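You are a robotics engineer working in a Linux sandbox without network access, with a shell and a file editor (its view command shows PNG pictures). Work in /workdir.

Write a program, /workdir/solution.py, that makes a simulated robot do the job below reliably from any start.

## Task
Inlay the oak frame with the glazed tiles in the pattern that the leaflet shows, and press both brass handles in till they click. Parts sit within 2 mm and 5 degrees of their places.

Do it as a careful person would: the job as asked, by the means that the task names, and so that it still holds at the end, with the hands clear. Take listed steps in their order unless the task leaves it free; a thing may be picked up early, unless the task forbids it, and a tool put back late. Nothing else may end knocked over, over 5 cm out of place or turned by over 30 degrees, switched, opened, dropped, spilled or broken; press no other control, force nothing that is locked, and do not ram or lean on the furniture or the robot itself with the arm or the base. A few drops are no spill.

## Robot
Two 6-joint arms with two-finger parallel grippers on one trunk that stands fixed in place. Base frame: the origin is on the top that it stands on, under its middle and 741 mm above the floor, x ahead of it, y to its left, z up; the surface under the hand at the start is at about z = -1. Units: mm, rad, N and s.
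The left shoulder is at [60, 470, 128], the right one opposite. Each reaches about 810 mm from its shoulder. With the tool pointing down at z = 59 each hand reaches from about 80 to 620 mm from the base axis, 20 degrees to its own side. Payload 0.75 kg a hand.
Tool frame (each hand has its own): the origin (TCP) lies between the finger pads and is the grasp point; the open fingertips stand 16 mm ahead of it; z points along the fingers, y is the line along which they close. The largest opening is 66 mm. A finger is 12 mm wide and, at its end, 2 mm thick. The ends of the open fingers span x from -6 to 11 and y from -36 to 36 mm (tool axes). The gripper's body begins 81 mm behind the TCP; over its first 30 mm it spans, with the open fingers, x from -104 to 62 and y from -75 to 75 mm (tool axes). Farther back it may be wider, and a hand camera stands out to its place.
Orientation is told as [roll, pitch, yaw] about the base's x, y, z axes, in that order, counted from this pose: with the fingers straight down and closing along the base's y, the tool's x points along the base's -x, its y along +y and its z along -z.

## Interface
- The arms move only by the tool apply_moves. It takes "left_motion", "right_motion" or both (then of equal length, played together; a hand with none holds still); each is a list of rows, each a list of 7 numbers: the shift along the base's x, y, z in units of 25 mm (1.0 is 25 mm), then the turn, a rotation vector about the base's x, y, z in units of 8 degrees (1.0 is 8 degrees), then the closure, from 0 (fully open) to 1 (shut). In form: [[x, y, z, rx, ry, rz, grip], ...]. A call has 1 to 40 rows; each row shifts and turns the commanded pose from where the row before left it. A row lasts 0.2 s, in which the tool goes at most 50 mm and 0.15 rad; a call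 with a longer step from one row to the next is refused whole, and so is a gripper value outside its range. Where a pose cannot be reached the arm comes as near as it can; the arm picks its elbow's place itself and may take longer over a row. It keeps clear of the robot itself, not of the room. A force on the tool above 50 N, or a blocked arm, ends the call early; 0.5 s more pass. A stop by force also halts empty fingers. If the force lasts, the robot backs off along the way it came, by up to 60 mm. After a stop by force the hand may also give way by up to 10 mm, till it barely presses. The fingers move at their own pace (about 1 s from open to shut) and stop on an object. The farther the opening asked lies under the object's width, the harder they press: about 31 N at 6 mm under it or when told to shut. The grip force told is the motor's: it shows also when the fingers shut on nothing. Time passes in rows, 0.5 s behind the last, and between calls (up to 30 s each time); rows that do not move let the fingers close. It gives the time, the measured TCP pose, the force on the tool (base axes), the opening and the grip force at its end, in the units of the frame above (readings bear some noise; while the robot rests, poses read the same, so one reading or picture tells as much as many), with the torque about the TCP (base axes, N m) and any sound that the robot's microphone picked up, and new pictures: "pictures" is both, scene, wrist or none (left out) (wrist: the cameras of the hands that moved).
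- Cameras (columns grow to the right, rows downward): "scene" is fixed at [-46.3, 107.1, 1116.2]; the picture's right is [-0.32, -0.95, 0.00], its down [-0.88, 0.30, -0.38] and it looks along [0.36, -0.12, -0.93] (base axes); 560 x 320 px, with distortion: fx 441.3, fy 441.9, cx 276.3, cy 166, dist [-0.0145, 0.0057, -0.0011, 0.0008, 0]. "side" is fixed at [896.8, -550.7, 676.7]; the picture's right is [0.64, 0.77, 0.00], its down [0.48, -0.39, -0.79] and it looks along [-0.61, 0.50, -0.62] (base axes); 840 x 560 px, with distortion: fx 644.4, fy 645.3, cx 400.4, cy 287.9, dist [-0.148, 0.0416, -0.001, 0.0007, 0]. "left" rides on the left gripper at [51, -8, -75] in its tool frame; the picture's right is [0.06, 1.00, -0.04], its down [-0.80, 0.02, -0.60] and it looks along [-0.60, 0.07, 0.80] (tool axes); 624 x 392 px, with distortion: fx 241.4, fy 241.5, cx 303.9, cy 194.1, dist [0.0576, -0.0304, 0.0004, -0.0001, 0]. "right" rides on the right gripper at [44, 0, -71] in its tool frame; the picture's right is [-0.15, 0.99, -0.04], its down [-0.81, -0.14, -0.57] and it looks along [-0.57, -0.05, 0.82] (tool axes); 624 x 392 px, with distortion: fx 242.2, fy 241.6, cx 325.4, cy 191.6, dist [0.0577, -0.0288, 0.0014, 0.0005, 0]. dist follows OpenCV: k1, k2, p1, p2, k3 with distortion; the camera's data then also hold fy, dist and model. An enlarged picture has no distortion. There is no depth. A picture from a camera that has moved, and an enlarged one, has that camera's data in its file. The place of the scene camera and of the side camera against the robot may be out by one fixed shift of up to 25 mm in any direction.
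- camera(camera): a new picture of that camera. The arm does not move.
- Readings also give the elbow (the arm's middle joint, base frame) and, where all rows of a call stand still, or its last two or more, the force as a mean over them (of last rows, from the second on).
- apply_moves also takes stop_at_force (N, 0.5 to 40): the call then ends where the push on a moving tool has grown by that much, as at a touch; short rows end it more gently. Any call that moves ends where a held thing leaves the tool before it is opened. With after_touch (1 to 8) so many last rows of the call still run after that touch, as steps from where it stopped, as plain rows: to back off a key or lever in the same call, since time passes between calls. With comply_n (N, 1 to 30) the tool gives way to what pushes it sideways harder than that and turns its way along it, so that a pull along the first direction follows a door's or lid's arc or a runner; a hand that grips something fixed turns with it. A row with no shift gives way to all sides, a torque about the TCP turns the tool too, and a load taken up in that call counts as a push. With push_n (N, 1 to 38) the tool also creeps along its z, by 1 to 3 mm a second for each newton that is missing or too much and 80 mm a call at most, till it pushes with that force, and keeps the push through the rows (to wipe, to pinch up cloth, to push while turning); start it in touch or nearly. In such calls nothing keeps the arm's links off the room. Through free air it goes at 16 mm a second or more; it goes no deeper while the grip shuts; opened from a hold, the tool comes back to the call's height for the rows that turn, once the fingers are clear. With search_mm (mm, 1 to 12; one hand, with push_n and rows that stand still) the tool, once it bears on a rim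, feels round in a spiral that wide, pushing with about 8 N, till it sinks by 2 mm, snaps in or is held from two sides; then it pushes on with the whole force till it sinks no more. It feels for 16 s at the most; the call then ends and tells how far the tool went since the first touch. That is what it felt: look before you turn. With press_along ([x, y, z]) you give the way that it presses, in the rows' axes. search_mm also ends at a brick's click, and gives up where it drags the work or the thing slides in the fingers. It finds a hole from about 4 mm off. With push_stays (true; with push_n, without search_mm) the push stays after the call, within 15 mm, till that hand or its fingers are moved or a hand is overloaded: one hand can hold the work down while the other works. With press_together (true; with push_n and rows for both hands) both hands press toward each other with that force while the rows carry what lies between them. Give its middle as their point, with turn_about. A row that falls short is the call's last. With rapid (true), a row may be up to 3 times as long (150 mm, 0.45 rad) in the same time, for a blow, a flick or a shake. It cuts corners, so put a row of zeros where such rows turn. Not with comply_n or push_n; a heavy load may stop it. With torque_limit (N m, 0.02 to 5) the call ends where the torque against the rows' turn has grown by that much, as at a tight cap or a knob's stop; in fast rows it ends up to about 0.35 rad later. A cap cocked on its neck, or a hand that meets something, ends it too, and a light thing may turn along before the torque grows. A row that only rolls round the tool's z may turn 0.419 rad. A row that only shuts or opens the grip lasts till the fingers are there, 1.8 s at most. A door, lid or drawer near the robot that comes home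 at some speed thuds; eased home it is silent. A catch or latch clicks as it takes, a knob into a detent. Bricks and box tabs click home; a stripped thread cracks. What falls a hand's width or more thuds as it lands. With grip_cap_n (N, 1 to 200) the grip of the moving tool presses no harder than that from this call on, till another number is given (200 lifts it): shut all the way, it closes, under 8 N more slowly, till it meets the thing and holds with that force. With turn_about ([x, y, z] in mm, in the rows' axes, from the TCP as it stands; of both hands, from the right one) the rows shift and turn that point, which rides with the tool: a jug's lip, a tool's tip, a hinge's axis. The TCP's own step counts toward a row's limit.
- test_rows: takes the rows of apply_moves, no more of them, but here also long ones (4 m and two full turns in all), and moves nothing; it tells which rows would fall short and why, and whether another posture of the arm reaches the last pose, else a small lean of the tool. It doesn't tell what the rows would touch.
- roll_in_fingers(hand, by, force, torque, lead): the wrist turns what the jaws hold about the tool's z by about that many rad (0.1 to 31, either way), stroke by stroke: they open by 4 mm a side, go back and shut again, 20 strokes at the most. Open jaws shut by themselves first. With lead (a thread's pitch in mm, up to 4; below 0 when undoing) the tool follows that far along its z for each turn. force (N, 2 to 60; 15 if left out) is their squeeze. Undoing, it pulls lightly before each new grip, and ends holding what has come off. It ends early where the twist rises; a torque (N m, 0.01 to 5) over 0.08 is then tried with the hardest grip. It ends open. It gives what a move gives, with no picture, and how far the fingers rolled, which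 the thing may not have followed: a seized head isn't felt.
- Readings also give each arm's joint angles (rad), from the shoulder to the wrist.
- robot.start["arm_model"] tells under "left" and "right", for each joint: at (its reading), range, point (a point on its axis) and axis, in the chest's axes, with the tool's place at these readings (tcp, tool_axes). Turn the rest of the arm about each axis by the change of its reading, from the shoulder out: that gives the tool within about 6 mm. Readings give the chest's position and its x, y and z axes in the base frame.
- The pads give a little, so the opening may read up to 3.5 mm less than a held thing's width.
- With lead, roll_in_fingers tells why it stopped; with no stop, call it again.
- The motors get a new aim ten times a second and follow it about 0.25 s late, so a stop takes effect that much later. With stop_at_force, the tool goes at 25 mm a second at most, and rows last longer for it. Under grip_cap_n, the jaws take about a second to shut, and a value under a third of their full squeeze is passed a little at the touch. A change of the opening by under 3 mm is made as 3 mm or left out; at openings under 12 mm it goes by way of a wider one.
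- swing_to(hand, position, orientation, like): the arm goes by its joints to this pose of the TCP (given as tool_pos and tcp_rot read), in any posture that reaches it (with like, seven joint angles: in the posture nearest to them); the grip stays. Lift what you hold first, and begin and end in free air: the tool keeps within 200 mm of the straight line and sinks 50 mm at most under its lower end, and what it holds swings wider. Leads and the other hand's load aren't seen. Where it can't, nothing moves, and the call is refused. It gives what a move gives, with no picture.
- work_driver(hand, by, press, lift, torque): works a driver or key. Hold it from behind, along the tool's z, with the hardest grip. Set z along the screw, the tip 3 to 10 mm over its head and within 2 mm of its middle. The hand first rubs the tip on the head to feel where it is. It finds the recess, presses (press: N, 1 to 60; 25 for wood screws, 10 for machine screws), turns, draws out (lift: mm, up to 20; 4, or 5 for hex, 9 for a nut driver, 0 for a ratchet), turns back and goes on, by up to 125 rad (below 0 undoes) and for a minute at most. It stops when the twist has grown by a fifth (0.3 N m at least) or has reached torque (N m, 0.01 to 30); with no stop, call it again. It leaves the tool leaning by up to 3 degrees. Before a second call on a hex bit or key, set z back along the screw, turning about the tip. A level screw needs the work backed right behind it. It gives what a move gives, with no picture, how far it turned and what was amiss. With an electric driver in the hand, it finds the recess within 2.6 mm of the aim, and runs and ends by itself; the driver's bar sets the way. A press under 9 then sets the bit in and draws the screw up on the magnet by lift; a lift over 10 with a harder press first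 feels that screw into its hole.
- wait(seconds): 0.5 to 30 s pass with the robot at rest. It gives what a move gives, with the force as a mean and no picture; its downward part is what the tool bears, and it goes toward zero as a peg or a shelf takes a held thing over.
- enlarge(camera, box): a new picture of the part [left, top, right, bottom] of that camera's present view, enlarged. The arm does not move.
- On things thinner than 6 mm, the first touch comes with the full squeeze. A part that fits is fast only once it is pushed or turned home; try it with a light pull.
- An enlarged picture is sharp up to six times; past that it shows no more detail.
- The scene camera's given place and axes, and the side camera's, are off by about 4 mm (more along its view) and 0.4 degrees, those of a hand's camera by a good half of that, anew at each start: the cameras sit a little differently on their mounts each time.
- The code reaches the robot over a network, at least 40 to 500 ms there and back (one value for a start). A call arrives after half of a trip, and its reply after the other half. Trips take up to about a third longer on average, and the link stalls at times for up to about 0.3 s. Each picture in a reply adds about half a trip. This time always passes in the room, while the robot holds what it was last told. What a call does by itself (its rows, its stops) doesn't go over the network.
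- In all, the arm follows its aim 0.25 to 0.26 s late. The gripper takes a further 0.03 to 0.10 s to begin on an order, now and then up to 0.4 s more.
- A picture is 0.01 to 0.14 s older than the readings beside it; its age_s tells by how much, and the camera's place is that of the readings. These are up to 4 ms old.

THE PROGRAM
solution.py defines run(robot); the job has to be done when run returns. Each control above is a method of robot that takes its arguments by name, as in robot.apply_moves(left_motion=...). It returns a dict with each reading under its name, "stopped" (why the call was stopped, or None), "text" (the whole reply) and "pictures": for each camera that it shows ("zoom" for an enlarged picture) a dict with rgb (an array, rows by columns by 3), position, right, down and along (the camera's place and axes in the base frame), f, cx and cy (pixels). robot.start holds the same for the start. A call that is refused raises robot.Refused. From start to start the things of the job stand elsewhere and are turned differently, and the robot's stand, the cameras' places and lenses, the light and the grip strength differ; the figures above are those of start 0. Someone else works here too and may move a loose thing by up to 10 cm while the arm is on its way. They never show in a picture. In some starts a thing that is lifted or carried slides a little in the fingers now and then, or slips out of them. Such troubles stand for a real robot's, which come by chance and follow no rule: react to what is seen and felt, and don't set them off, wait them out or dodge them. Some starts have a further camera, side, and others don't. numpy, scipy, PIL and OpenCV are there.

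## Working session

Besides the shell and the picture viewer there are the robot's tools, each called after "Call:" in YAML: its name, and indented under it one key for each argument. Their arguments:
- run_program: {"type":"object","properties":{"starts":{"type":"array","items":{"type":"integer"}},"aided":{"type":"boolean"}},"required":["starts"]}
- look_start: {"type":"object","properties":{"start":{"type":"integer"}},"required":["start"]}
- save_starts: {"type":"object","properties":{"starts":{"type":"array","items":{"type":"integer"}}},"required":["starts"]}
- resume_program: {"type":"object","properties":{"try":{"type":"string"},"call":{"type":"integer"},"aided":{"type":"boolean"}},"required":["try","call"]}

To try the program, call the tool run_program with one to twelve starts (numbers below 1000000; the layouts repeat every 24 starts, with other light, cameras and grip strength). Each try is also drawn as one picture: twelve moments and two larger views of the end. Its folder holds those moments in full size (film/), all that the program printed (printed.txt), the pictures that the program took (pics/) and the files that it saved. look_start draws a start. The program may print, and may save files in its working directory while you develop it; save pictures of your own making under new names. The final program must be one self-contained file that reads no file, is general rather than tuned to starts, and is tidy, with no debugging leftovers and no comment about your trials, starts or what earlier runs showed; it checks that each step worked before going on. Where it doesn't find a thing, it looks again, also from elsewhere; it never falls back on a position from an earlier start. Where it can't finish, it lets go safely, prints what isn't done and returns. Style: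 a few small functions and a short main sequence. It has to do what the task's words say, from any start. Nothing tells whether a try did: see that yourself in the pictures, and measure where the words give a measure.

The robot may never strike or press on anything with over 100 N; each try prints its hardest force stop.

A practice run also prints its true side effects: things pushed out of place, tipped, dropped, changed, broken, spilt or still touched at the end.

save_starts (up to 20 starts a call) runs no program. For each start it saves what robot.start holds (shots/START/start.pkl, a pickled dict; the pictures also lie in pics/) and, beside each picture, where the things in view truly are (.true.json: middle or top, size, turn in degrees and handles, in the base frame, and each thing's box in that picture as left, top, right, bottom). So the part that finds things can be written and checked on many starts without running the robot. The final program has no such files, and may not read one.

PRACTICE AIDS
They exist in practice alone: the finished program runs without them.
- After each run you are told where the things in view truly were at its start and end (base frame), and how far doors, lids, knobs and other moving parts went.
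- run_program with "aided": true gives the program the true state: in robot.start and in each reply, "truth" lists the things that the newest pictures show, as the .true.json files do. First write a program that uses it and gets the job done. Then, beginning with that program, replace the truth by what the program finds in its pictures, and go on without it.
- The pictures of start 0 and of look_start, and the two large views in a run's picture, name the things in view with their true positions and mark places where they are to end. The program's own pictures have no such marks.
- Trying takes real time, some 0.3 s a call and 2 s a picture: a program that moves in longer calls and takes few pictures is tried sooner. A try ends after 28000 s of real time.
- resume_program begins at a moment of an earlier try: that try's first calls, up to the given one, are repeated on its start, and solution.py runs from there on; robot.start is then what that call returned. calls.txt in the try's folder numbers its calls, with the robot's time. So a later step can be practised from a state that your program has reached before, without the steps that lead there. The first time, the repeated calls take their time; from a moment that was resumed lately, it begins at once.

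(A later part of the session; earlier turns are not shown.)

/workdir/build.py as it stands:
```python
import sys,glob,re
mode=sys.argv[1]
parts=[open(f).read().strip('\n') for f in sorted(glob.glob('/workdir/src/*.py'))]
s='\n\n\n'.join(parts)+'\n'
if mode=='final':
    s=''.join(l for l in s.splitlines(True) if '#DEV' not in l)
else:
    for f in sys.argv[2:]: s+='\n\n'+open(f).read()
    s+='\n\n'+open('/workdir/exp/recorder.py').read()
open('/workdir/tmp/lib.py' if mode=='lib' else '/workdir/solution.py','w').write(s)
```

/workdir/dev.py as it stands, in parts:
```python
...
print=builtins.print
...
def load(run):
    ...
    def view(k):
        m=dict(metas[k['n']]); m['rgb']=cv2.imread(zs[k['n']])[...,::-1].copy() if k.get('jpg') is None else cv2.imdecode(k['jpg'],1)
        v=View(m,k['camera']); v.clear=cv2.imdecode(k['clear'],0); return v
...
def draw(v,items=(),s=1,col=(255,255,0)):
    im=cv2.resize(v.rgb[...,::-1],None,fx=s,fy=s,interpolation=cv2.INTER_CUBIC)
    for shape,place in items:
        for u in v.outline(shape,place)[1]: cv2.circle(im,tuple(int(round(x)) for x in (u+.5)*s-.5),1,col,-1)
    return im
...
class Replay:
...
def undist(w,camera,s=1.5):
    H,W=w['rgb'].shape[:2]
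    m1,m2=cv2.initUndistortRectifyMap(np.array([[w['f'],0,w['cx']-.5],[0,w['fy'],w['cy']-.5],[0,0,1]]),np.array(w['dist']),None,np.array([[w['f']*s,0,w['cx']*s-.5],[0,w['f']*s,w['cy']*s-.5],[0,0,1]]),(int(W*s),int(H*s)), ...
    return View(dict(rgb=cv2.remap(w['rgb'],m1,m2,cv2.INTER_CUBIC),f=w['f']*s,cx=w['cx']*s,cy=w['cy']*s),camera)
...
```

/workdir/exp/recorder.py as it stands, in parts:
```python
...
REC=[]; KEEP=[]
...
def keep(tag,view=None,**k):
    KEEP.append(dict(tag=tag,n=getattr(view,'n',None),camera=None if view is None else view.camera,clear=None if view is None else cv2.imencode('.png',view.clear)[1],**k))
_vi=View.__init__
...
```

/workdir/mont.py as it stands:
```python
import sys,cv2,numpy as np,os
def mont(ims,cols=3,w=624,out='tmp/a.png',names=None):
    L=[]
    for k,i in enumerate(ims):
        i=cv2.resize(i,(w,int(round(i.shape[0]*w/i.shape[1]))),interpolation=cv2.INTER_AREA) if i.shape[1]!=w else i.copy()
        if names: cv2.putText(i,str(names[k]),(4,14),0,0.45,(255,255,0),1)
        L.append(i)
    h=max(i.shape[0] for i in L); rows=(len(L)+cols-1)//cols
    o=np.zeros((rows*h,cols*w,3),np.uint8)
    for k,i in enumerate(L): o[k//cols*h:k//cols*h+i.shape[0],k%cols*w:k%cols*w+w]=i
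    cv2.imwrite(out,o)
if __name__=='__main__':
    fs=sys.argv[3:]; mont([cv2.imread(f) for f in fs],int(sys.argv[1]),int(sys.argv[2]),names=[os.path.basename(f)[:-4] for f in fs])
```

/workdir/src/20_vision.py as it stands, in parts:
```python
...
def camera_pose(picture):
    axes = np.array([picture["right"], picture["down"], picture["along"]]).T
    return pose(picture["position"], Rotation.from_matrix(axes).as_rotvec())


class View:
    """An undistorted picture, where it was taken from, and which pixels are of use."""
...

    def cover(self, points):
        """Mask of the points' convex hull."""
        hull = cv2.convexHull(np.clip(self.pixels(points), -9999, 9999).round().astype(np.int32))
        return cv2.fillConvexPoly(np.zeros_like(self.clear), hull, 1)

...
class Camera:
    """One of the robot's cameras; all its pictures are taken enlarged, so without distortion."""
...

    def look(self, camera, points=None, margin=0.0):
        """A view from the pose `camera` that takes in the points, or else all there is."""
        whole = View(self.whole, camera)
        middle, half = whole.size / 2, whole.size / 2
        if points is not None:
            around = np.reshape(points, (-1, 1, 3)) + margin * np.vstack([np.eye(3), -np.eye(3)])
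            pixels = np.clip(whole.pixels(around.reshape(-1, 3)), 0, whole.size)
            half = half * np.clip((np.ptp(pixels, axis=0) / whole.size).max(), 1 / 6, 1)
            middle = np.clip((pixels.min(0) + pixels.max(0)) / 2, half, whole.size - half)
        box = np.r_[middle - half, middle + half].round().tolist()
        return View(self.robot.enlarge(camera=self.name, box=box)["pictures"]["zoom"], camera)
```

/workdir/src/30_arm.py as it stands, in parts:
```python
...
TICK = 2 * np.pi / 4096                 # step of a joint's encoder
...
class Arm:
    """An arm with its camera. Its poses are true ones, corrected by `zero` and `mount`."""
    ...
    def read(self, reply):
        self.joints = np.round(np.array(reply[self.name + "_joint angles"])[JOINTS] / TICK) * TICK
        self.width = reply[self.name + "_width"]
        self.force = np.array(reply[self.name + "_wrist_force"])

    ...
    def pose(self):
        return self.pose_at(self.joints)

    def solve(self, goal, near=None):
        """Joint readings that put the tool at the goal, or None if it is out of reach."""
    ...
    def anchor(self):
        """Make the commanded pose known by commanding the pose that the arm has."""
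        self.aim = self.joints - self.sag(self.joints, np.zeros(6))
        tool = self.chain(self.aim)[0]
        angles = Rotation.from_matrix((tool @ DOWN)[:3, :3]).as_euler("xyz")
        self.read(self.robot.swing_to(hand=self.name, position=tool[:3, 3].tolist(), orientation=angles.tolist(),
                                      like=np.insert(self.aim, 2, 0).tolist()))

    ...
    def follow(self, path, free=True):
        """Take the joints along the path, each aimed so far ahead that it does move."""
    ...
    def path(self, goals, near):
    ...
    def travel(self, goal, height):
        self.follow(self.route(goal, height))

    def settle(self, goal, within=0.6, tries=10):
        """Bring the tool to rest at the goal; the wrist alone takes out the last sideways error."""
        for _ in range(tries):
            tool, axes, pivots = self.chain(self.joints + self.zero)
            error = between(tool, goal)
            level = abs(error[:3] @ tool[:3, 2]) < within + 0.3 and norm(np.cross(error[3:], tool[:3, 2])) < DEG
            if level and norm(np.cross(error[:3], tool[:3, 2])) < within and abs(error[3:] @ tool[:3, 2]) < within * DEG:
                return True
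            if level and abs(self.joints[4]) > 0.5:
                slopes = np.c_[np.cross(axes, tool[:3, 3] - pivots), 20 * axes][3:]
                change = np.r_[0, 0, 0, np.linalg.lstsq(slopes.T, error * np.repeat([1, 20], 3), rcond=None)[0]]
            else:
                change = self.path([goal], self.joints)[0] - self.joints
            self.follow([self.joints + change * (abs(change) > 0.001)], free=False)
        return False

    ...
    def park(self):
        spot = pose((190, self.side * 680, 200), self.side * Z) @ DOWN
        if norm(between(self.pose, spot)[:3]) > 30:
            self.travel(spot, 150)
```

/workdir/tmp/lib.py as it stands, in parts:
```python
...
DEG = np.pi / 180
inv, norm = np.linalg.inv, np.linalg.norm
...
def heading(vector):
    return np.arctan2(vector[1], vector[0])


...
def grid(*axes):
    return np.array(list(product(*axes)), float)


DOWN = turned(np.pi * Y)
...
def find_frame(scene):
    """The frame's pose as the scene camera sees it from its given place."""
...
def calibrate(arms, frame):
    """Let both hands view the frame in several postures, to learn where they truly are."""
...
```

```bash
cd /workdir && python3 - <<'E'
s=open('src/20_vision.py').read()
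s=s.replace('''        box = np.r_[middle - half, middle + half].round().tolist()
        return View(self.robot.enlarge(camera=self.name, box=box)["pictures"]["zoom"], camera)''','''        return View(self.enlarge(middle, half), camera)

    def scan(self, camera, parts):
        """One large view, put together from parts x parts enlarged pictures."""
        size = np.array(self.whole["rgb"].shape[1::-1])
        whole = {key: parts * self.whole[key] for key in ("f", "cx", "cy")}
        whole["rgb"] = np.zeros((*parts * size[::-1], 3), np.uint8)
        half = 0.53 * size / parts
        for middle in grid(*np.linspace(half, size - half, parts).T):
            piece = self.enlarge(middle, half)
            scale = whole["f"] / piece["f"]
            shift = [whole[key] - 0.5 - scale * (piece[key] - 0.5) for key in ("cx", "cy")]
            cv2.warpAffine(piece["rgb"], np.c_[scale * np.eye(2), shift], (parts * size).tolist(), whole["rgb"],
                           borderMode=cv2.BORDER_TRANSPARENT)
        return View(whole, camera)''')
s=s.replace('''    def look(self, camera, points=None''','''    def enlarge(self, middle, half):
        box = np.r_[middle - half, middle + half].round().tolist()
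        return self.robot.enlarge(camera=self.name, box=box)["pictures"]["zoom"]

    def look(self, camera, points=None''')
s=s.replace('''    def cover(self, points):''','''    def crop(self, point, radius):
        """The part of the view round a point."""
        pixels = self.pixels(point + radius * grid((-1, 1), (-1, 1), [0]) @ self.camera[:3, :3].T)
        left, top = np.clip(pixels.min(0), 0, self.size - 20).astype(int)
        right, bottom = np.clip(pixels.max(0), (left + 20, top + 20), self.size).astype(int)
        cx, cy = self.centre + 0.5 - (left, top)
        part = View({"rgb": self.rgb[top:bottom, left:right], "f": self.f, "cx": cx, "cy": cy}, self.camera)
        part.clear &= self.clear[top:bottom, left:right]
        return part

    def cover(self, points):''')
open('src/20_vision.py','w').write(s)
s=open('src/30_arm.py').read()
s=s.replace('''        for _ in range(tries):
            tool, axes''','''        extra = np.zeros(6)
        for _ in range(tries):
            tool, axes''').replace('''            self.follow([self.joints + change * (abs(change) > 0.001)], free=False)
''','''            before = self.joints
            self.follow([before + (change + np.sign(change) * extra) * (abs(change) > 0.001)], free=False)
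            extra = (extra + TICK) * (self.joints == before) * (abs(change) > 0.001)
''')
open('src/30_arm.py','w').write(s)
s=open('exp/recorder.py').read()
s=s.replace("""    KEEP.append(dict(""","""    if view is not None and getattr(view,'n',None) is None: k.update(jpg=cv2.imencode('.jpg',view.rgb,[cv2.IMWRITE_JPEG_QUALITY,97,cv2.IMWRITE_JPEG_SAMPLING_FACTOR,cv2.IMWRITE_JPEG_SAMPLING_FACTOR_444])[1],meta=dict(f=view.f,cx=view.centre[0]+.5,cy=view.centre[1]+.5))
    KEEP.append(dict(call=len(REC),""")
open('exp/recorder.py','w').write(s)
s=open('dev.py').read()
s=s.replace("m=dict(metas[k['n']]);","m=dict(k.get('meta') or metas[k['n']]);")
open('dev.py','w').write(s)
E
cat > exp/e_scan.py <<'E'
def run(robot):
    arms=[Arm(robot,'left'),Arm(robot,'right')]; scene=Camera(robot,'scene')
    for a in arms: a.anchor(); a.park()
    seen=find_frame(scene); print(seen)
    frame=calibrate(arms,seen); print(frame)
    for a in arms: print(a.zero/DEG,a.mount[:3,3],a.lag*1000)
    keep('cal',frame=frame,seen=seen,arms={a.name:(a.zero,a.mount) for a in arms})
    keep('scan',scene.scan(frame@inv(seen)@camera_pose(scene.whole),4))
    for a in arms:
        a.travel(pose((400,a.side*370,220),.45*Y)@DOWN,150); keep('hscan',a.camera.scan(a.pose@a.mount,2),arm=a.name,tool=a.pose)
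        a.travel(pose((440,a.side*130,130),0*Y)@DOWN,100); keep('handles',a.camera.scan(a.pose@a.mount,2),arm=a.name,tool=a.pose)
        ts=[t for t in robot.start['truth'] if t['centre'][1]*a.side>120 and t['centre'][0]>200 and t['centre'][0]<480]
        ts.sort(key=lambda t:-t.get('tilt',0)-3*(t['centre'][2]<frame[2,3]-10))
        for t in ts[:5]:
            c=np.array(t['centre']); tool=pose(c+70*Z,heading(c-a.pivots[0])*Z)@DOWN
            if a.solve(tool) is None: continue
            a.travel(tool,0); keep('tile',a.look([c],55),arm=a.name,tool=a.pose,truth=t)
        a.park()
E
python3 build.py dev exp/e_scan.py && python3 -c "import cv2; print(cv2.__version__, cv2.IMWRITE_JPEG_SAMPLING_FACTOR_444)"; df -h /workdir | tail -1
```

```text
4.12.0 1118481
/dev/vda        252G  2.0G   80G   3% /
```

Call:
run_program:
  starts: [24,25,26,27,28,29,30,31,32,33,34,35]
  aided: true

```text
start 24: the program ran to its end; ended at 134 s after 103 calls; force stops 0; side effects: none; picture: runs/012_start24/film.png
truly, at the start (base frame, mm): red square tile middle [490.0, -364.0, 17.0], turned -142.0 degrees; red square tile middle [261.0, 276.0, 17.0], turned -76.0 degrees; yellow square tile middle [521.0, 436.0, 17.0], turned -16.0 degrees; yellow square tile middle [274.0, 429.0, 17.0], turned 138.0 degrees; teal square tile middle [219.0, -390.0, 17.0], turned 144.0 degrees; teal square tile middle [354.0, -154.0, 17.0], turned 78.0 degrees; teal square tile middle [324.0, -320.0, 17.0], turned 164.0 degrees; teal square tile middle [376.0, 334.0, 17.0], turned -32.0 degrees; white large triangle tile middle [339.0, -253.0, 17.0], turned 167.0 degrees; white large triangle tile middle [349.0, 485.0, 17.0], turned -16.0 degrees; white large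 triangle tile middle [340.0, 271.0, 17.0], turned 165.0 degrees; white large triangle tile middle [196.0, 412.0, 5.0], turned 89.0 degrees; yellow large triangle tile middle [423.0, -448.0, 8.0], turned 124.0 degrees; yellow large triangle tile middle [342.0, -380.0, 17.0], turned -44.0 degrees; red small triangle tile middle [418.0, -147.0, 17.0], turned 117.0 degrees; red small triangle tile middle [478.0, 390.0, 17.0], turned 17.0 degrees
truly, at the end (base frame, mm): red square tile middle [490.0, -364.0, 17.0], turned -142.0 degrees; red square tile middle [261.0, 276.0, 17.0], turned -76.0 degrees; yellow square tile middle [521.0, 436.0, 17.0], turned -16.0 degrees; yellow square tile middle [274.0, 429.0, 17.0], turned 138.0 degrees; teal square tile middle [219.0, -390.0, 17.0], turned 144.0 degrees; teal square tile middle [354.0, -154.0, 17.0], turned 78.0 degrees; teal square tile middle [324.0, -320.0, 17.0], turned 164.0 degrees; teal square tile middle [376.0, 334.0, 17.0], turned -32.0 degrees; white large triangle tile middle [339.0, -253.0, 17.0], turned 167.0 degrees; white large triangle tile middle [349.0, 485.0, 17.0], turned -16.0 degrees; white large triangle tile middle [340.0, 271.0, 17.0], turned 165.0 degrees; white large triangle tile middle [196.0, 412.0, 5.0], turned 89.0 degrees; yellow large triangle tile middle [423.0, -448.0, 8.0], turned 124.0 degrees; yellow large triangle tile middle [342.0, -380.0, 17.0], turned -44.0 degrees; red small triangle tile middle [418.0, -147.0, 17.0], turned 117.0 degrees; red small triangle tile middle [478.0, 390.0, 17.0], turned 17.0 degrees

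start 25: the program ran to its end; ended at 3 s after 6 calls; force stops 0; side effects: none; picture: runs/012_start25/film.png
truly, at the start (base frame, mm): red square tile middle [347.0, 411.0, 14.0], turned -57.0 degrees; red square tile middle [544.0, -459.0, 9.0], turned -16.0 degrees; yellow square tile middle [420.0, -386.0, 14.0], turned -63.0 degrees; yellow square tile middle [251.0, -332.0, 14.0], turned 98.0 degrees; teal square tile middle [382.0, -220.0, 14.0], turned -140.0 degrees; teal square tile middle [192.0, 339.0, 9.0], turned -10.0 degrees; teal square tile middle [339.0, 320.0, 14.0], turned -153.0 degrees; teal square tile middle [451.0, 399.0, 14.0], turned -133.0 degrees; white large triangle tile middle [557.0, -350.0, 2.0], turned 60.0 degrees; white large triangle tile middle [483.0, 292.0, 14.0], turned 59.0 degrees; white large triangle tile middle [154.0, -326.0, 2.0], turned -155.0 degrees; white large triangle tile middle [377.0, 192.0, 14.0], turned -38.0 degrees; yellow large triangle tile middle [455.0, -532.0, 2.0], turned -155.0 degrees; yellow large triangle tile middle [277.0, 413.0, 14.0], turned 100.0 degrees; red small triangle tile middle [441.0, -248.0, 14.0], turned -44.0 degrees; red small triangle tile middle [456.0, 304.0, 14.0], turned -64.0 degrees
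truly, at the end (base frame, mm): red square tile middle [347.0, 411.0, 14.0], turned -57.0 degrees; red square tile middle [544.0, -459.0, 9.0], turned -16.0 degrees; yellow square tile middle [420.0, -386.0, 14.0], turned -63.0 degrees; yellow square tile middle [251.0, -332.0, 14.0], turned 98.0 degrees; teal square tile middle [382.0, -220.0, 14.0], turned -140.0 degrees; teal square tile middle [192.0, 339.0, 9.0], turned -10.0 degrees; teal square tile middle [339.0, 320.0, 14.0], turned -153.0 degrees; teal square tile middle [451.0, 399.0, 14.0], turned -133.0 degrees; white large triangle tile middle [557.0, -350.0, 2.0], turned 60.0 degrees; white large triangle tile middle [483.0, 292.0, 14.0], turned 59.0 degrees; white large triangle tile middle [154.0, -326.0, 2.0], turned -155.0 degrees; white large triangle tile middle [377.0, 192.0, 14.0], turned -38.0 degrees; yellow large triangle tile middle [455.0, -532.0, 2.0], turned -155.0 degrees; yellow large triangle tile middle [277.0, 413.0, 14.0], turned 100.0 degrees; red small triangle tile middle [441.0, -248.0, 14.0], turned -44.0 degrees; red small triangle tile middle [456.0, 304.0, 14.0], turned -64.0 degrees

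start 26: the program ran to its end; ended at 153 s after 103 calls; force stops 0; side effects: none; picture: runs/012_start26/film.png
truly, at the start (base frame, mm): red square tile middle [380.0, -309.0, 17.0], turned 10.0 degrees; red square tile middle [363.0, -392.0, 17.0], turned -56.0 degrees; yellow square tile middle [394.0, 474.0, 17.0], turned 80.0 degrees; yellow square tile middle [298.0, -153.0, 17.0], turned 67.0 degrees; teal square tile middle [242.0, -330.0, 17.0], turned -63.0 degrees; teal square tile middle [167.0, 289.0, 12.0], turned -120.0 degrees; teal square tile middle [262.0, 233.0, 17.0], turned -88.0 degrees; teal square tile middle [340.0, 346.0, 17.0], turned -13.0 degrees; white large triangle tile middle [514.0, -242.0, 5.0], turned 146.0 degrees; white large triangle tile middle [316.0, 252.0, 17.0], turned -83.0 degrees; white large triangle tile middle [121.0, -227.0, 5.0], turned -65.0 degrees; white large triangle tile middle [484.0, 338.0, 17.0], turned 9.0 degrees; yellow large triangle tile middle [471.0, -373.0, 17.0], turned -142.0 degrees; yellow large triangle tile middle [225.0, 443.0, 17.0], turned -28.0 degrees; red small triangle tile middle [425.0, -188.0, 17.0], turned 80.0 degrees; red small triangle tile middle [487.0, 405.0, 17.0], turned 46.0 degrees
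truly, at the end (base frame, mm): red square tile middle [380.0, -309.0, 17.0], turned 10.0 degrees; red square tile middle [363.0, -392.0, 17.0], turned -56.0 degrees; yellow square tile middle [394.0, 474.0, 17.0], turned 80.0 degrees; yellow square tile middle [298.0, -153.0, 17.0], turned 67.0 degrees; teal square tile middle [242.0, -330.0, 17.0], turned -63.0 degrees; teal square tile middle [167.0, 289.0, 12.0], turned -120.0 degrees; teal square tile middle [262.0, 233.0, 17.0], turned -88.0 degrees; teal square tile middle [340.0, 346.0, 17.0], turned -13.0 degrees; white large triangle tile middle [514.0, -242.0, 5.0], turned 146.0 degrees; white large triangle tile middle [316.0, 252.0, 17.0], turned -83.0 degrees; white large triangle tile middle [121.0, -227.0, 5.0], turned -65.0 degrees; white large triangle tile middle [484.0, 338.0, 17.0], turned 9.0 degrees; yellow large triangle tile middle [471.0, -373.0, 17.0], turned -142.0 degrees; yellow large triangle tile middle [225.0, 443.0, 17.0], turned -28.0 degrees; red small triangle tile middle [425.0, -188.0, 17.0], turned 80.0 degrees; red small triangle tile middle [487.0, 405.0, 17.0], turned 46.0 degrees

start 27: the program ran to its end; ended at 137 s after 103 calls; force stops 0; side effects: none; picture: runs/012_start27/film.png
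truly, at the start (base frame, mm): red square tile middle [302.0, 233.0, 14.0], turned -58.0 degrees; red square tile middle [507.0, -370.0, 14.0], turned 145.0 degrees; yellow square tile middle [371.0, -369.0, 14.0], turned 29.0 degrees; yellow square tile middle [358.0, -268.0, 14.0], turned 145.0 degrees; teal square tile middle [258.0, -414.0, 14.0], turned 20.0 degrees; teal square tile middle [146.0, 273.0, 9.0], turned -50.0 degrees; teal square tile middle [168.0, 144.0, 11.0], turned 115.0 degrees; teal square tile middle [350.0, 329.0, 14.0], turned -32.0 degrees; white large triangle tile middle [399.0, -460.0, 14.0], turned -84.0 degrees; white large triangle tile middle [382.0, 135.0, 14.0], turned -86.0 degrees; white large triangle tile middle [246.0, -500.0, 14.0], turned 162.0 degrees; white large triangle tile middle [217.0, 198.0, 14.0], turned 52.0 degrees; yellow large triangle tile middle [491.0, -455.0, 14.0], turned -25.0 degrees; yellow large triangle tile middle [438.0, 253.0, 14.0], turned 106.0 degrees; red small triangle tile middle [452.0, -204.0, 14.0], turned 81.0 degrees; red small triangle tile middle [449.0, 345.0, 14.0], turned 2.0 degrees
truly, at the end (base frame, mm): red square tile middle [302.0, 233.0, 14.0], turned -58.0 degrees; red square tile middle [507.0, -370.0, 14.0], turned 145.0 degrees; yellow square tile middle [371.0, -369.0, 14.0], turned 29.0 degrees; yellow square tile middle [358.0, -268.0, 14.0], turned 145.0 degrees; teal square tile middle [258.0, -414.0, 14.0], turned 20.0 degrees; teal square tile middle [146.0, 273.0, 9.0], turned -50.0 degrees; teal square tile middle [168.0, 144.0, 11.0], turned 115.0 degrees; teal square tile middle [350.0, 329.0, 14.0], turned -32.0 degrees; white large triangle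 tile middle [399.0, -460.0, 14.0], turned -84.0 degrees; white large triangle tile middle [382.0, 135.0, 14.0], turned -86.0 degrees; white large triangle tile middle [246.0, -500.0, 14.0], turned 162.0 degrees; white large triangle tile middle [217.0, 198.0, 14.0], turned 52.0 degrees; yellow large triangle tile middle [491.0, -455.0, 14.0], turned -25.0 degrees; yellow large triangle tile middle [438.0, 253.0, 14.0], turned 106.0 degrees; red small triangle tile middle [452.0, -204.0, 14.0], turned 81.0 degrees; red small triangle tile middle [449.0, 345.0, 14.0], turned 2.0 degrees

start 28: the program ran to its end; ended at 4 s after 6 calls; force stops 0; side effects: none; picture: runs/012_start28/film.png
truly, at the start (base frame, mm): red square tile middle [370.0, -530.0, 0.0], turned 150.0 degrees; red square tile middle [537.0, -318.0, 7.0], turned 20.0 degrees; yellow square tile middle [248.0, -382.0, 12.0], turned 97.0 degrees; yellow square tile middle [346.0, -241.0, 12.0], turned -94.0 degrees; teal square tile middle [343.0, 420.0, 12.0], turned -36.0 degrees; teal square tile middle [129.0, 207.0, 0.0], turned -131.0 degrees; teal square tile middle [256.0, 164.0, 12.0], turned 22.0 degrees; teal square tile middle [454.0, 312.0, 12.0], turned -53.0 degrees; white large triangle tile middle [426.0, -406.0, 12.0], turned -112.0 degrees; white large triangle tile middle [357.0, 313.0, 12.0], turned 64.0 degrees; white large triangle tile middle [339.0, 177.0, 12.0], turned -102.0 degrees; white large triangle tile middle [241.0, 279.0, 12.0], turned 86.0 degrees; yellow large triangle tile middle [347.0, -355.0, 12.0], turned 88.0 degrees; yellow large triangle tile middle [260.0, -459.0, 12.0], turned 132.0 degrees; red small triangle tile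 middle [407.0, -222.0, 12.0], turned -14.0 degrees; red small triangle tile middle [457.0, 433.0, 0.0], turned 165.0 degrees
truly, at the end (base frame, mm): red square tile middle [370.0, -530.0, 0.0], turned 150.0 degrees; red square tile middle [537.0, -318.0, 7.0], turned 20.0 degrees; yellow square tile middle [248.0, -382.0, 12.0], turned 97.0 degrees; yellow square tile middle [346.0, -241.0, 12.0], turned -94.0 degrees; teal square tile middle [343.0, 420.0, 12.0], turned -36.0 degrees; teal square tile middle [129.0, 207.0, 0.0], turned -131.0 degrees; teal square tile middle [256.0, 164.0, 12.0], turned 22.0 degrees; teal square tile middle [454.0, 312.0, 12.0], turned -53.0 degrees; white large triangle tile middle [426.0, -406.0, 12.0], turned -112.0 degrees; white large triangle tile middle [357.0, 313.0, 12.0], turned 64.0 degrees; white large triangle tile middle [339.0, 177.0, 12.0], turned -102.0 degrees; white large triangle tile middle [241.0, 279.0, 12.0], turned 86.0 degrees; yellow large triangle tile middle [347.0, -355.0, 12.0], turned 88.0 degrees; yellow large triangle tile middle [260.0, -459.0, 12.0], turned 132.0 degrees; red small triangle tile middle [407.0, -222.0, 12.0], turned -14.0 degrees; red small triangle tile middle [457.0, 433.0, 0.0], turned 165.0 degrees

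start 29: the program ran to its end; ended at 156 s after 103 calls; force stops 0; side effects: none; picture: runs/012_start29/film.png
truly, at the start (base frame, mm): red square tile middle [322.0, 430.0, 18.0], turned 96.0 degrees; red square tile middle [374.0, -428.0, 18.0], turned -2.0 degrees; yellow square tile middle [419.0, 398.0, 18.0], turned 151.0 degrees; yellow square tile middle [358.0, -190.0, 18.0], turned -162.0 degrees; teal square tile middle [246.0, -317.0, 18.0], turned 103.0 degrees; teal square tile middle [174.0, 236.0, 13.0], turned -64.0 degrees; teal square tile middle [237.0, 234.0, 18.0], turned -177.0 degrees; teal square tile middle [479.0, -269.0, 18.0], turned -33.0 degrees; white large triangle tile middle [317.0, 225.0, 18.0], turned 89.0 degrees; white large triangle tile middle [479.0, -401.0, 18.0], turned 102.0 degrees; white large triangle tile middle [306.0, -426.0, 18.0], turned -38.0 degrees; white large triangle tile middle [438.0, 307.0, 18.0], turned 41.0 degrees; yellow large triangle tile middle [230.0, 425.0, 18.0], turned -6.0 degrees; yellow large triangle tile middle [355.0, -300.0, 18.0], turned -150.0 degrees; red small triangle tile middle [498.0, -138.0, 18.0], turned 170.0 degrees; red small triangle tile middle [450.0, 464.0, 18.0], turned 84.0 degrees
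truly, at the end (base frame, mm): red square tile middle [322.0, 430.0, 18.0], turned 96.0 degrees; red square tile middle [374.0, -428.0, 18.0], turned -2.0 degrees; yellow square tile middle [419.0, 398.0, 18.0], turned 151.0 degrees; yellow square tile middle [358.0, -190.0, 18.0], turned -162.0 degrees; teal square tile middle [246.0, -317.0, 18.0], turned 103.0 degrees; teal square tile middle [174.0, 236.0, 13.0], turned -64.0 degrees; teal square tile middle [237.0, 234.0, 18.0], turned -177.0 degrees; teal square tile middle [479.0, -269.0, 18.0], turned -33.0 degrees; white large triangle tile middle [317.0, 225.0, 18.0], turned 89.0 degrees; white large triangle tile middle [479.0, -401.0, 18.0], turned 102.0 degrees; white large triangle tile middle [306.0, -426.0, 18.0], turned -38.0 degrees; white large triangle tile middle [438.0, 307.0, 18.0], turned 41.0 degrees; yellow large triangle tile middle [230.0, 425.0, 18.0], turned -6.0 degrees; yellow large triangle tile middle [355.0, -300.0, 18.0], turned -150.0 degrees; red small triangle tile middle [498.0, -138.0, 18.0], turned 170.0 degrees; red small triangle tile middle [450.0, 464.0, 18.0], turned 84.0 degrees

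start 30: the program ran to its end; ended at 137 s after 103 calls; force stops 0; side effects: none; picture: runs/012_start30/film.png
truly, at the start (base frame, mm): red square tile middle [460.0, -306.0, 17.0], turned 105.0 degrees; red square tile middle [426.0, 299.0, 17.0], turned -130.0 degrees; yellow square tile middle [317.0, 389.0, 17.0], turned -89.0 degrees; yellow square tile middle [357.0, -191.0, 17.0], turned -152.0 degrees; teal square tile middle [209.0, -295.0, 15.0], turned -110.0 degrees; teal square tile middle [218.0, 298.0, 17.0], turned 146.0 degrees; teal square tile middle [276.0, 231.0, 17.0], turned 171.0 degrees; teal square tile middle [478.0, -228.0, 17.0], turned -91.0 degrees; white large triangle tile middle [412.0, -325.0, 17.0], turned -35.0 degrees; white large triangle tile middle [374.0, 218.0, 17.0], turned 9.0 degrees; white large triangle tile middle [319.0, -413.0, 17.0], turned 174.0 degrees; white large triangle tile middle [254.0, 425.0, 17.0], turned -64.0 degrees; yellow large triangle tile middle [480.0, 358.0, 17.0], turned 122.0 degrees; yellow large triangle tile middle [497.0, -427.0, 17.0], turned 159.0 degrees; red small triangle tile middle [448.0, -131.0, 17.0], turned 124.0 degrees; red small triangle tile middle [425.0, 427.0, 17.0], turned -169.0 degrees
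truly, at the end (base frame, mm): red square tile middle [460.0, -306.0, 17.0], turned 105.0 degrees; red square tile middle [426.0, 299.0, 17.0], turned -130.0 degrees; yellow square tile middle [317.0, 389.0, 17.0], turned -89.0 degrees; yellow square tile middle [357.0, -191.0, 17.0], turned -152.0 degrees; teal square tile middle [209.0, -295.0, 15.0], turned -110.0 degrees; teal square tile middle [218.0, 298.0, 17.0], turned 146.0 degrees; teal square tile middle [276.0, 231.0, 17.0], turned 171.0 degrees; teal square tile middle [478.0, -228.0, 17.0], turned -91.0 degrees; white large triangle tile middle [412.0, -325.0, 17.0], turned -35.0 degrees; white large triangle tile middle [374.0, 218.0, 17.0], turned 9.0 degrees; white large triangle tile middle [319.0, -413.0, 17.0], turned 174.0 degrees; white large triangle tile middle [254.0, 425.0, 17.0], turned -64.0 degrees; yellow large triangle tile middle [480.0, 358.0, 17.0], turned 122.0 degrees; yellow large triangle tile middle [497.0, -427.0, 17.0], turned 159.0 degrees; red small triangle tile middle [448.0, -131.0, 17.0], turned 124.0 degrees; red small triangle tile middle [425.0, 427.0, 17.0], turned -169.0 degrees

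start 31: the program ran to its end; ended at 175 s after 103 calls; force stops 0; side effects: none; picture: runs/012_start31/film.png
truly, at the start (base frame, mm): red square tile middle [416.0, -416.0, 16.0], turned 34.0 degrees; red square tile middle [426.0, -560.0, 4.0], turned -175.0 degrees; yellow square tile middle [248.0, -381.0, 16.0], turned 33.0 degrees; yellow square tile middle [354.0, 282.0, 16.0], turned 96.0 degrees; teal square tile middle [286.0, 367.0, 16.0], turned -92.0 degrees; teal square tile middle [151.0, 282.0, 12.0], turned -50.0 degrees; teal square tile middle [235.0, 152.0, 16.0], turned -167.0 degrees; teal square tile middle [386.0, -242.0, 16.0], turned 91.0 degrees; white large triangle tile middle [522.0, -331.0, 16.0], turned -143.0 degrees; white large triangle tile middle [474.0, 262.0, 16.0], turned -138.0 degrees; white large triangle tile middle [319.0, -366.0, 16.0], turned -77.0 degrees; white large triangle tile middle [229.0, 237.0, 16.0], turned 79.0 degrees; yellow large triangle tile middle [558.0, -393.0, 4.0], turned 25.0 degrees; yellow large triangle tile middle [491.0, -70.0, 16.0], turned 66.0 degrees; red small triangle tile middle [468.0, -248.0, 16.0], turned -165.0 degrees; red small triangle tile middle [455.0, 339.0, 16.0], turned -57.0 degrees
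truly, at the end (base frame, mm): red square tile middle [416.0, -416.0, 16.0], turned 34.0 degrees; red square tile middle [426.0, -560.0, 4.0], turned -175.0 degrees; yellow square tile middle [248.0, -381.0, 16.0], turned 33.0 degrees; yellow square tile middle [354.0, 282.0, 16.0], turned 96.0 degrees; teal square tile middle [286.0, 367.0, 16.0], turned -92.0 degrees; teal square tile middle [151.0, 282.0, 12.0], turned -50.0 degrees; teal square tile middle [235.0, 152.0, 16.0], turned -167.0 degrees; teal square tile middle [386.0, -242.0, 16.0], turned 91.0 degrees; white large triangle tile middle [522.0, -331.0, 16.0], turned -143.0 degrees; white large triangle tile middle [474.0, 262.0, 16.0], turned -138.0 degrees; white large triangle tile middle [319.0, -366.0, 16.0], turned -77.0 degrees; white large triangle tile middle [229.0, 237.0, 16.0], turned 79.0 degrees; yellow large triangle tile middle [558.0, -393.0, 4.0], turned 25.0 degrees; yellow large triangle tile middle [491.0, -70.0, 16.0], turned 66.0 degrees; red small triangle tile middle [468.0, -248.0, 16.0], turned -165.0 degrees; red small triangle tile middle [455.0, 339.0, 16.0], turned -57.0 degrees

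start 32: the program ran to its end; ended at 156 s after 103 calls; force stops 0; side effects: none; picture: runs/012_start32/film.png
truly, at the start (base frame, mm): red square tile middle [306.0, -329.0, 11.0], turned -125.0 degrees; red square tile middle [491.0, -483.0, -1.0], turned 120.0 degrees; yellow square tile middle [239.0, 245.0, 11.0], turned 151.0 degrees; yellow square tile middle [332.0, 448.0, 11.0], turned -97.0 degrees; teal square tile middle [224.0, -242.0, 11.0], turned -53.0 degrees; teal square tile middle [189.0, 344.0, 5.0], turned 148.0 degrees; teal square tile middle [366.0, -161.0, 11.0], turned -174.0 degrees; teal square tile middle [431.0, 435.0, 11.0], turned -157.0 degrees; white large triangle tile middle [515.0, -290.0, -1.0], turned 120.0 degrees; white large triangle tile middle [516.0, 336.0, 11.0], turned -69.0 degrees; white large triangle tile middle [217.0, -343.0, 11.0], turned -129.0 degrees; white large triangle tile middle [372.0, 231.0, 11.0], turned -151.0 degrees; yellow large triangle tile middle [393.0, -369.0, 11.0], turned 64.0 degrees; yellow large triangle tile middle [253.0, 417.0, 11.0], turned -100.0 degrees; red small triangle tile middle [431.0, -158.0, 11.0], turned 124.0 degrees; red small triangle tile middle [521.0, 415.0, 11.0], turned -151.0 degrees
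truly, at the end (base frame, mm): red square tile middle [306.0, -329.0, 11.0], turned -125.0 degrees; red square tile middle [491.0, -483.0, -1.0], turned 120.0 degrees; yellow square tile middle [239.0, 245.0, 11.0], turned 151.0 degrees; yellow square tile middle [332.0, 448.0, 11.0], turned -97.0 degrees; teal square tile middle [224.0, -242.0, 11.0], turned -53.0 degrees; teal square tile middle [189.0, 344.0, 5.0], turned 148.0 degrees; teal square tile middle [366.0, -161.0, 11.0], turned -174.0 degrees; teal square tile middle [431.0, 435.0, 11.0], turned -157.0 degrees; white large triangle tile middle [515.0, -290.0, -1.0], turned 120.0 degrees; white large triangle tile middle [516.0, 336.0, 11.0], turned -69.0 degrees; white large triangle tile middle [217.0, -343.0, 11.0], turned -129.0 degrees; white large triangle tile middle [372.0, 231.0, 11.0], turned -151.0 degrees; yellow large triangle tile middle [393.0, -369.0, 11.0], turned 64.0 degrees; yellow large triangle tile middle [253.0, 417.0, 11.0], turned -100.0 degrees; red small triangle tile middle [431.0, -158.0, 11.0], turned 124.0 degrees; red small triangle tile middle [521.0, 415.0, 11.0], turned -151.0 degrees

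start 33: the program ran to its end; ended at 134 s after 103 calls; force stops 0; side effects: none; picture: runs/012_start33/film.png
truly, at the start (base frame, mm): red square tile middle [507.0, -429.0, 4.0], turned -45.0 degrees; red square tile middle [216.0, 459.0, 16.0], turned -133.0 degrees; yellow square tile middle [471.0, -250.0, 16.0], turned -86.0 degrees; yellow square tile middle [265.0, -334.0, 16.0], turned -164.0 degrees; teal square tile middle [307.0, -153.0, 16.0], turned -86.0 degrees; teal square tile middle [223.0, 296.0, 16.0], turned -144.0 degrees; teal square tile middle [347.0, 464.0, 16.0], turned -108.0 degrees; teal square tile middle [308.0, 365.0, 16.0], turned -1.0 degrees; white large triangle tile middle [401.0, -269.0, 16.0], turned 93.0 degrees; white large triangle tile middle [316.0, 261.0, 16.0], turned 42.0 degrees; white large triangle tile middle [119.0, -292.0, 4.0], turned -14.0 degrees; white large triangle tile middle [51.0, 334.0, 4.0], turned -24.0 degrees; yellow large triangle tile middle [345.0, -343.0, 16.0], turned 32.0 degrees; yellow large triangle tile middle [416.0, 390.0, 16.0], turned 105.0 degrees; red small triangle tile middle [405.0, -137.0, 16.0], turned 85.0 degrees; red small triangle tile middle [156.0, 245.0, 13.0], turned -96.0 degrees
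truly, at the end (base frame, mm): red square tile middle [507.0, -429.0, 4.0], turned -45.0 degrees; red square tile middle [216.0, 459.0, 16.0], turned -133.0 degrees; yellow square tile middle [471.0, -250.0, 16.0], turned -86.0 degrees; yellow square tile middle [265.0, -334.0, 16.0], turned -164.0 degrees; teal square tile middle [307.0, -153.0, 16.0], turned -86.0 degrees; teal square tile middle [223.0, 296.0, 16.0], turned -144.0 degrees; teal square tile middle [347.0, 464.0, 16.0], turned -108.0 degrees; teal square tile middle [308.0, 365.0, 16.0], turned -1.0 degrees; white large triangle tile middle [401.0, -269.0, 16.0], turned 93.0 degrees; white large triangle tile middle [316.0, 261.0, 16.0], turned 42.0 degrees; white large triangle tile middle [119.0, -292.0, 4.0], turned -14.0 degrees; white large triangle tile middle [51.0, 334.0, 4.0], turned -24.0 degrees; yellow large triangle tile middle [345.0, -343.0, 16.0], turned 32.0 degrees; yellow large triangle tile middle [416.0, 390.0, 16.0], turned 105.0 degrees; red small triangle tile middle [405.0, -137.0, 16.0], turned 85.0 degrees; red small triangle tile middle [156.0, 245.0, 13.0], turned -96.0 degrees

start 34: the program ran to its end; ended at 154 s after 103 calls; force stops 0; side effects: none; picture: runs/012_start34/film.png
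truly, at the start (base frame, mm): red square tile middle [296.0, 256.0, 10.0], turned -82.0 degrees; red square tile middle [541.0, -463.0, 6.0], turned -60.0 degrees; yellow square tile middle [212.0, -360.0, 10.0], turned -127.0 degrees; yellow square tile middle [374.0, -259.0, 10.0], turned 61.0 degrees; teal square tile middle [434.0, 266.0, 10.0], turned 73.0 degrees; teal square tile middle [229.0, 298.0, 10.0], turned 70.0 degrees; teal square tile middle [213.0, 405.0, 10.0], turned 172.0 degrees; teal square tile middle [345.0, -327.0, 10.0], turned 71.0 degrees; white large triangle tile middle [367.0, -549.0, -2.0], turned 136.0 degrees; white large triangle tile middle [371.0, 354.0, 10.0], turned 169.0 degrees; white large triangle tile middle [302.0, 194.0, 10.0], turned 55.0 degrees; white large triangle tile middle [125.0, 301.0, -2.0], turned -16.0 degrees; yellow large triangle tile middle [432.0, -513.0, -2.0], turned 99.0 degrees; yellow large triangle tile middle [241.0, -471.0, 10.0], turned -155.0 degrees; red small triangle tile middle [467.0, -205.0, 10.0], turned -156.0 degrees; red small triangle tile middle [409.0, 427.0, 10.0], turned -12.0 degrees
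truly, at the end (base frame, mm): red square tile middle [296.0, 256.0, 10.0], turned -82.0 degrees; red square tile middle [541.0, -463.0, 6.0], turned -60.0 degrees; yellow square tile middle [212.0, -360.0, 10.0], turned -127.0 degrees; yellow square tile middle [374.0, -259.0, 10.0], turned 61.0 degrees; teal square tile middle [434.0, 266.0, 10.0], turned 73.0 degrees; teal square tile middle [229.0, 298.0, 10.0], turned 70.0 degrees; teal square tile middle [213.0, 405.0, 10.0], turned 172.0 degrees; teal square tile middle [345.0, -327.0, 10.0], turned 71.0 degrees; white large triangle tile middle [367.0, -549.0, -2.0], turned 136.0 degrees; white large triangle tile middle [371.0, 354.0, 10.0], turned 169.0 degrees; white large triangle tile middle [302.0, 194.0, 10.0], turned 55.0 degrees; white large triangle tile middle [125.0, 301.0, -2.0], turned -16.0 degrees; yellow large triangle tile middle [432.0, -513.0, -2.0], turned 99.0 degrees; yellow large triangle tile middle [241.0, -471.0, 10.0], turned -155.0 degrees; red small triangle tile middle [467.0, -205.0, 10.0], turned -156.0 degrees; red small triangle tile middle [409.0, 427.0, 10.0], turned -12.0 degrees

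start 35: the program ran to its end; ended at 127 s after 99 calls; force stops 0; side effects: none; picture: runs/012_start35/film.png
truly, at the start (base frame, mm): red square tile middle [386.0, -433.0, 3.0], turned -157.0 degrees; red square tile middle [393.0, -261.0, 15.0], turned -83.0 degrees; yellow square tile middle [281.0, 372.0, 15.0], turned 55.0 degrees; yellow square tile middle [339.0, -150.0, 15.0], turned 112.0 degrees; teal square tile middle [191.0, -270.0, 9.0], turned -19.0 degrees; teal square tile middle [499.0, 390.0, 15.0], turned -143.0 degrees; teal square tile middle [248.0, 300.0, 15.0], turned 78.0 degrees; teal square tile middle [403.0, 367.0, 15.0], turned 167.0 degrees; white large triangle tile middle [490.0, -422.0, 3.0], turned -174.0 degrees; white large triangle tile middle [332.0, 430.0, 15.0], turned -84.0 degrees; white large triangle tile middle [258.0, -371.0, 15.0], turned 54.0 degrees; white large triangle tile middle [199.0, 421.0, 15.0], turned 75.0 degrees; yellow large triangle tile middle [539.0, -286.0, 3.0], turned 140.0 degrees; yellow large triangle tile middle [355.0, 264.0, 15.0], turned -97.0 degrees; red small triangle tile middle [467.0, -118.0, 15.0], turned -139.0 degrees; red small triangle tile middle [466.0, 444.0, 15.0], turned -178.0 degrees
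truly, at the end (base frame, mm): red square tile middle [386.0, -433.0, 3.0], turned -157.0 degrees; red square tile middle [393.0, -261.0, 15.0], turned -83.0 degrees; yellow square tile middle [281.0, 372.0, 15.0], turned 55.0 degrees; yellow square tile middle [339.0, -150.0, 15.0], turned 112.0 degrees; teal square tile middle [191.0, -270.0, 9.0], turned -19.0 degrees; teal square tile middle [499.0, 390.0, 15.0], turned -143.0 degrees; teal square tile middle [248.0, 300.0, 15.0], turned 78.0 degrees; teal square tile middle [403.0, 367.0, 15.0], turned 167.0 degrees; white large triangle tile middle [490.0, -422.0, 3.0], turned -174.0 degrees; white large triangle tile middle [332.0, 430.0, 15.0], turned -84.0 degrees; white large triangle tile middle [258.0, -371.0, 15.0], turned 54.0 degrees; white large triangle tile middle [199.0, 421.0, 15.0], turned 75.0 degrees; yellow large triangle tile middle [539.0, -286.0, 3.0], turned 140.0 degrees; yellow large triangle tile middle [355.0, 264.0, 15.0], turned -97.0 degrees; red small triangle tile middle [467.0, -118.0, 15.0], turned -139.0 degrees; red small triangle tile middle [466.0, 444.0, 15.0], turned -178.0 degrees
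```

```bash
cd /workdir; head -20 runs/012_start25/printed.txt | cut -c1-300; grep -h Refused runs/012_start28/printed.txt | cut -c1-300; for s in 24 26 27 29 30 31 32 33 34 35; do echo $s $(grep -c True runs/012_start$s/printed.txt) $(grep rms runs/012_start$s/printed.txt | tail -1) $(grep real runs/012_start$s/printed.txt); done; python3 -c "
from dev import *
for s in(25,28):
    st,rec,K,view=load('012_start%d'%s); print(rec[-1][1],st['left_tool_pos'],st['right_tool_pos'],st['left_joint angles'],st['right_joint angles'])
st,rec,K,view=load('012_start33')
mont([draw(view(K[1]))],1,1800)
"
```

```text
[6] Traceback (most recent call last):
  File "solution.py", line 689, in run
    try: _run(Recorder(robot))
         ~~~~^^^^^^^^^^^^^^^^^
  File "solution.py", line 647, in run
    for a in arms: a.anchor(); a.park()
                               ~~~~~~^^
  File "solution.py", line 563, in park
    self.travel(spot, 150)
    ~~~~~~~~~~~^^^^^^^^^^^
  File "solution.py", line 527, in travel
    self.follow(self.route(goal, height))
                ~~~~~~~~~~^^^^^^^^^^^^^^
  File "solution.py", line 510, in route
    path, last = self.straight(start, self.joints), self.solve(end)
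                 ~~~~~~~~~~~~~^^^^^^^^^^^^^^^^^^^^
  File "solution.py", line 502, in straight
    return self.path([moved(here, change * (step + 1) / steps) for step in range(steps)], start)
           ~~~~~~~~~^^^^^^^^^^^^^^^^^^^^^^^^^^^^^^^^^^^^^^^^^^^^^^^^^^^^^^^^^^^^^^^^^^^^^^^^^^^^
  File "solution.py", line 493, in path
24 16 [44] rms [0.9 0.99 0.98 0.62 0.83 0.55] [13.27 11.52 2.72 0.01] [103] real 136 cpu 21
26 16 [44] rms [1.31 1.33 1.03 0.8 1.34 1.08] [ 0.54 -10.69 11.89 0. ] [103] real 153 cpu 20
27 16 [44] rms [1.2 1.3 1.15 0.87 1.2 0.58] [-14.92 6.74 3.43 0. ] [103] real 141 cpu 21
29 16 [44] rms [1.07 0.94 1.1 0.68 1.4 0.42] [-3.99 7.53 6.26 0. ] [103] real 144 cpu 20
30 16 [44] rms [1.03 1.53 1.36 0.92 1.14 0.93] [ 0.16 -5.97 12.07 -0. ] [103] real 147 cpu 20
31 16 [44] rms [1.52 1.45 1.16 1.09 1.44 0.67] [-13.82 -2.06 11.83 -0.01] [103] real 154 cpu 19
32 16 [44] rms [1.75 1.38 1.47 0.96 1.21 0.89] [ 5.57 -11.43 12.72 -0.01] [103] real 145 cpu 19
33 16 [44] rms [1.03 1.08 1.13 0.82 1.26 0.76] [7.15 7.77 7.25 0.01] [103] real 146 cpu 20
34 16 [44] rms [1.29 1.56 1.34 0.74 1.26 0.76] [-2.1 2.24 6.6 0. ] [103] real 157 cpu 22
35 15 [42] rms [0.94 0.88 1.03 0.59 1.62 0.48] [-8.89 -0.54 4.4 0.02] [99] real 127 cpu 18
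{'hand': 'left', 'position': [349.3071998568425, 32.85037169438359, 237.628249789517], 'orientation': [-0.01701429510377108, -0.012168692755718968, -0.0036703785926357826], 'like': [0.9863496466104673, 0.788154106669405, 0.0, 0.29722819600135697, 0.0, 2.035592505524246, 0.9817477042468103]} [351.9, 31.1, 221.6] [283.5, -308.2, 343.2] [0.984, 0.801, 0.0, 0.333, 0.0, 2.016, 0.979] [0.628, -0.199, 0.0, 1.398, -0.002, 1.957, 0.627]
{'hand': 'left', 'position': [286.8176900624789, -6.84357046108306, 231.9237113080618], 'orientation': [-0.018648201698355026, -0.006799371099629914, -0.005233071169234757], 'like': [1.1259418983080607, 0.8292913900779756, 0.0, 0.23740294527381695, 0.0030679615757712823, 2.055534255766759, 1.1213399559444037]} [287.6, -8.4, 218.0] [312.3, -452.2, 243.8] [1.126, 0.86, 0.0, 0.229, 0.003, 2.063, 1.121] [0.068, -0.34, 0.0, 1.869, 0.002, 1.627, 0.068]
```

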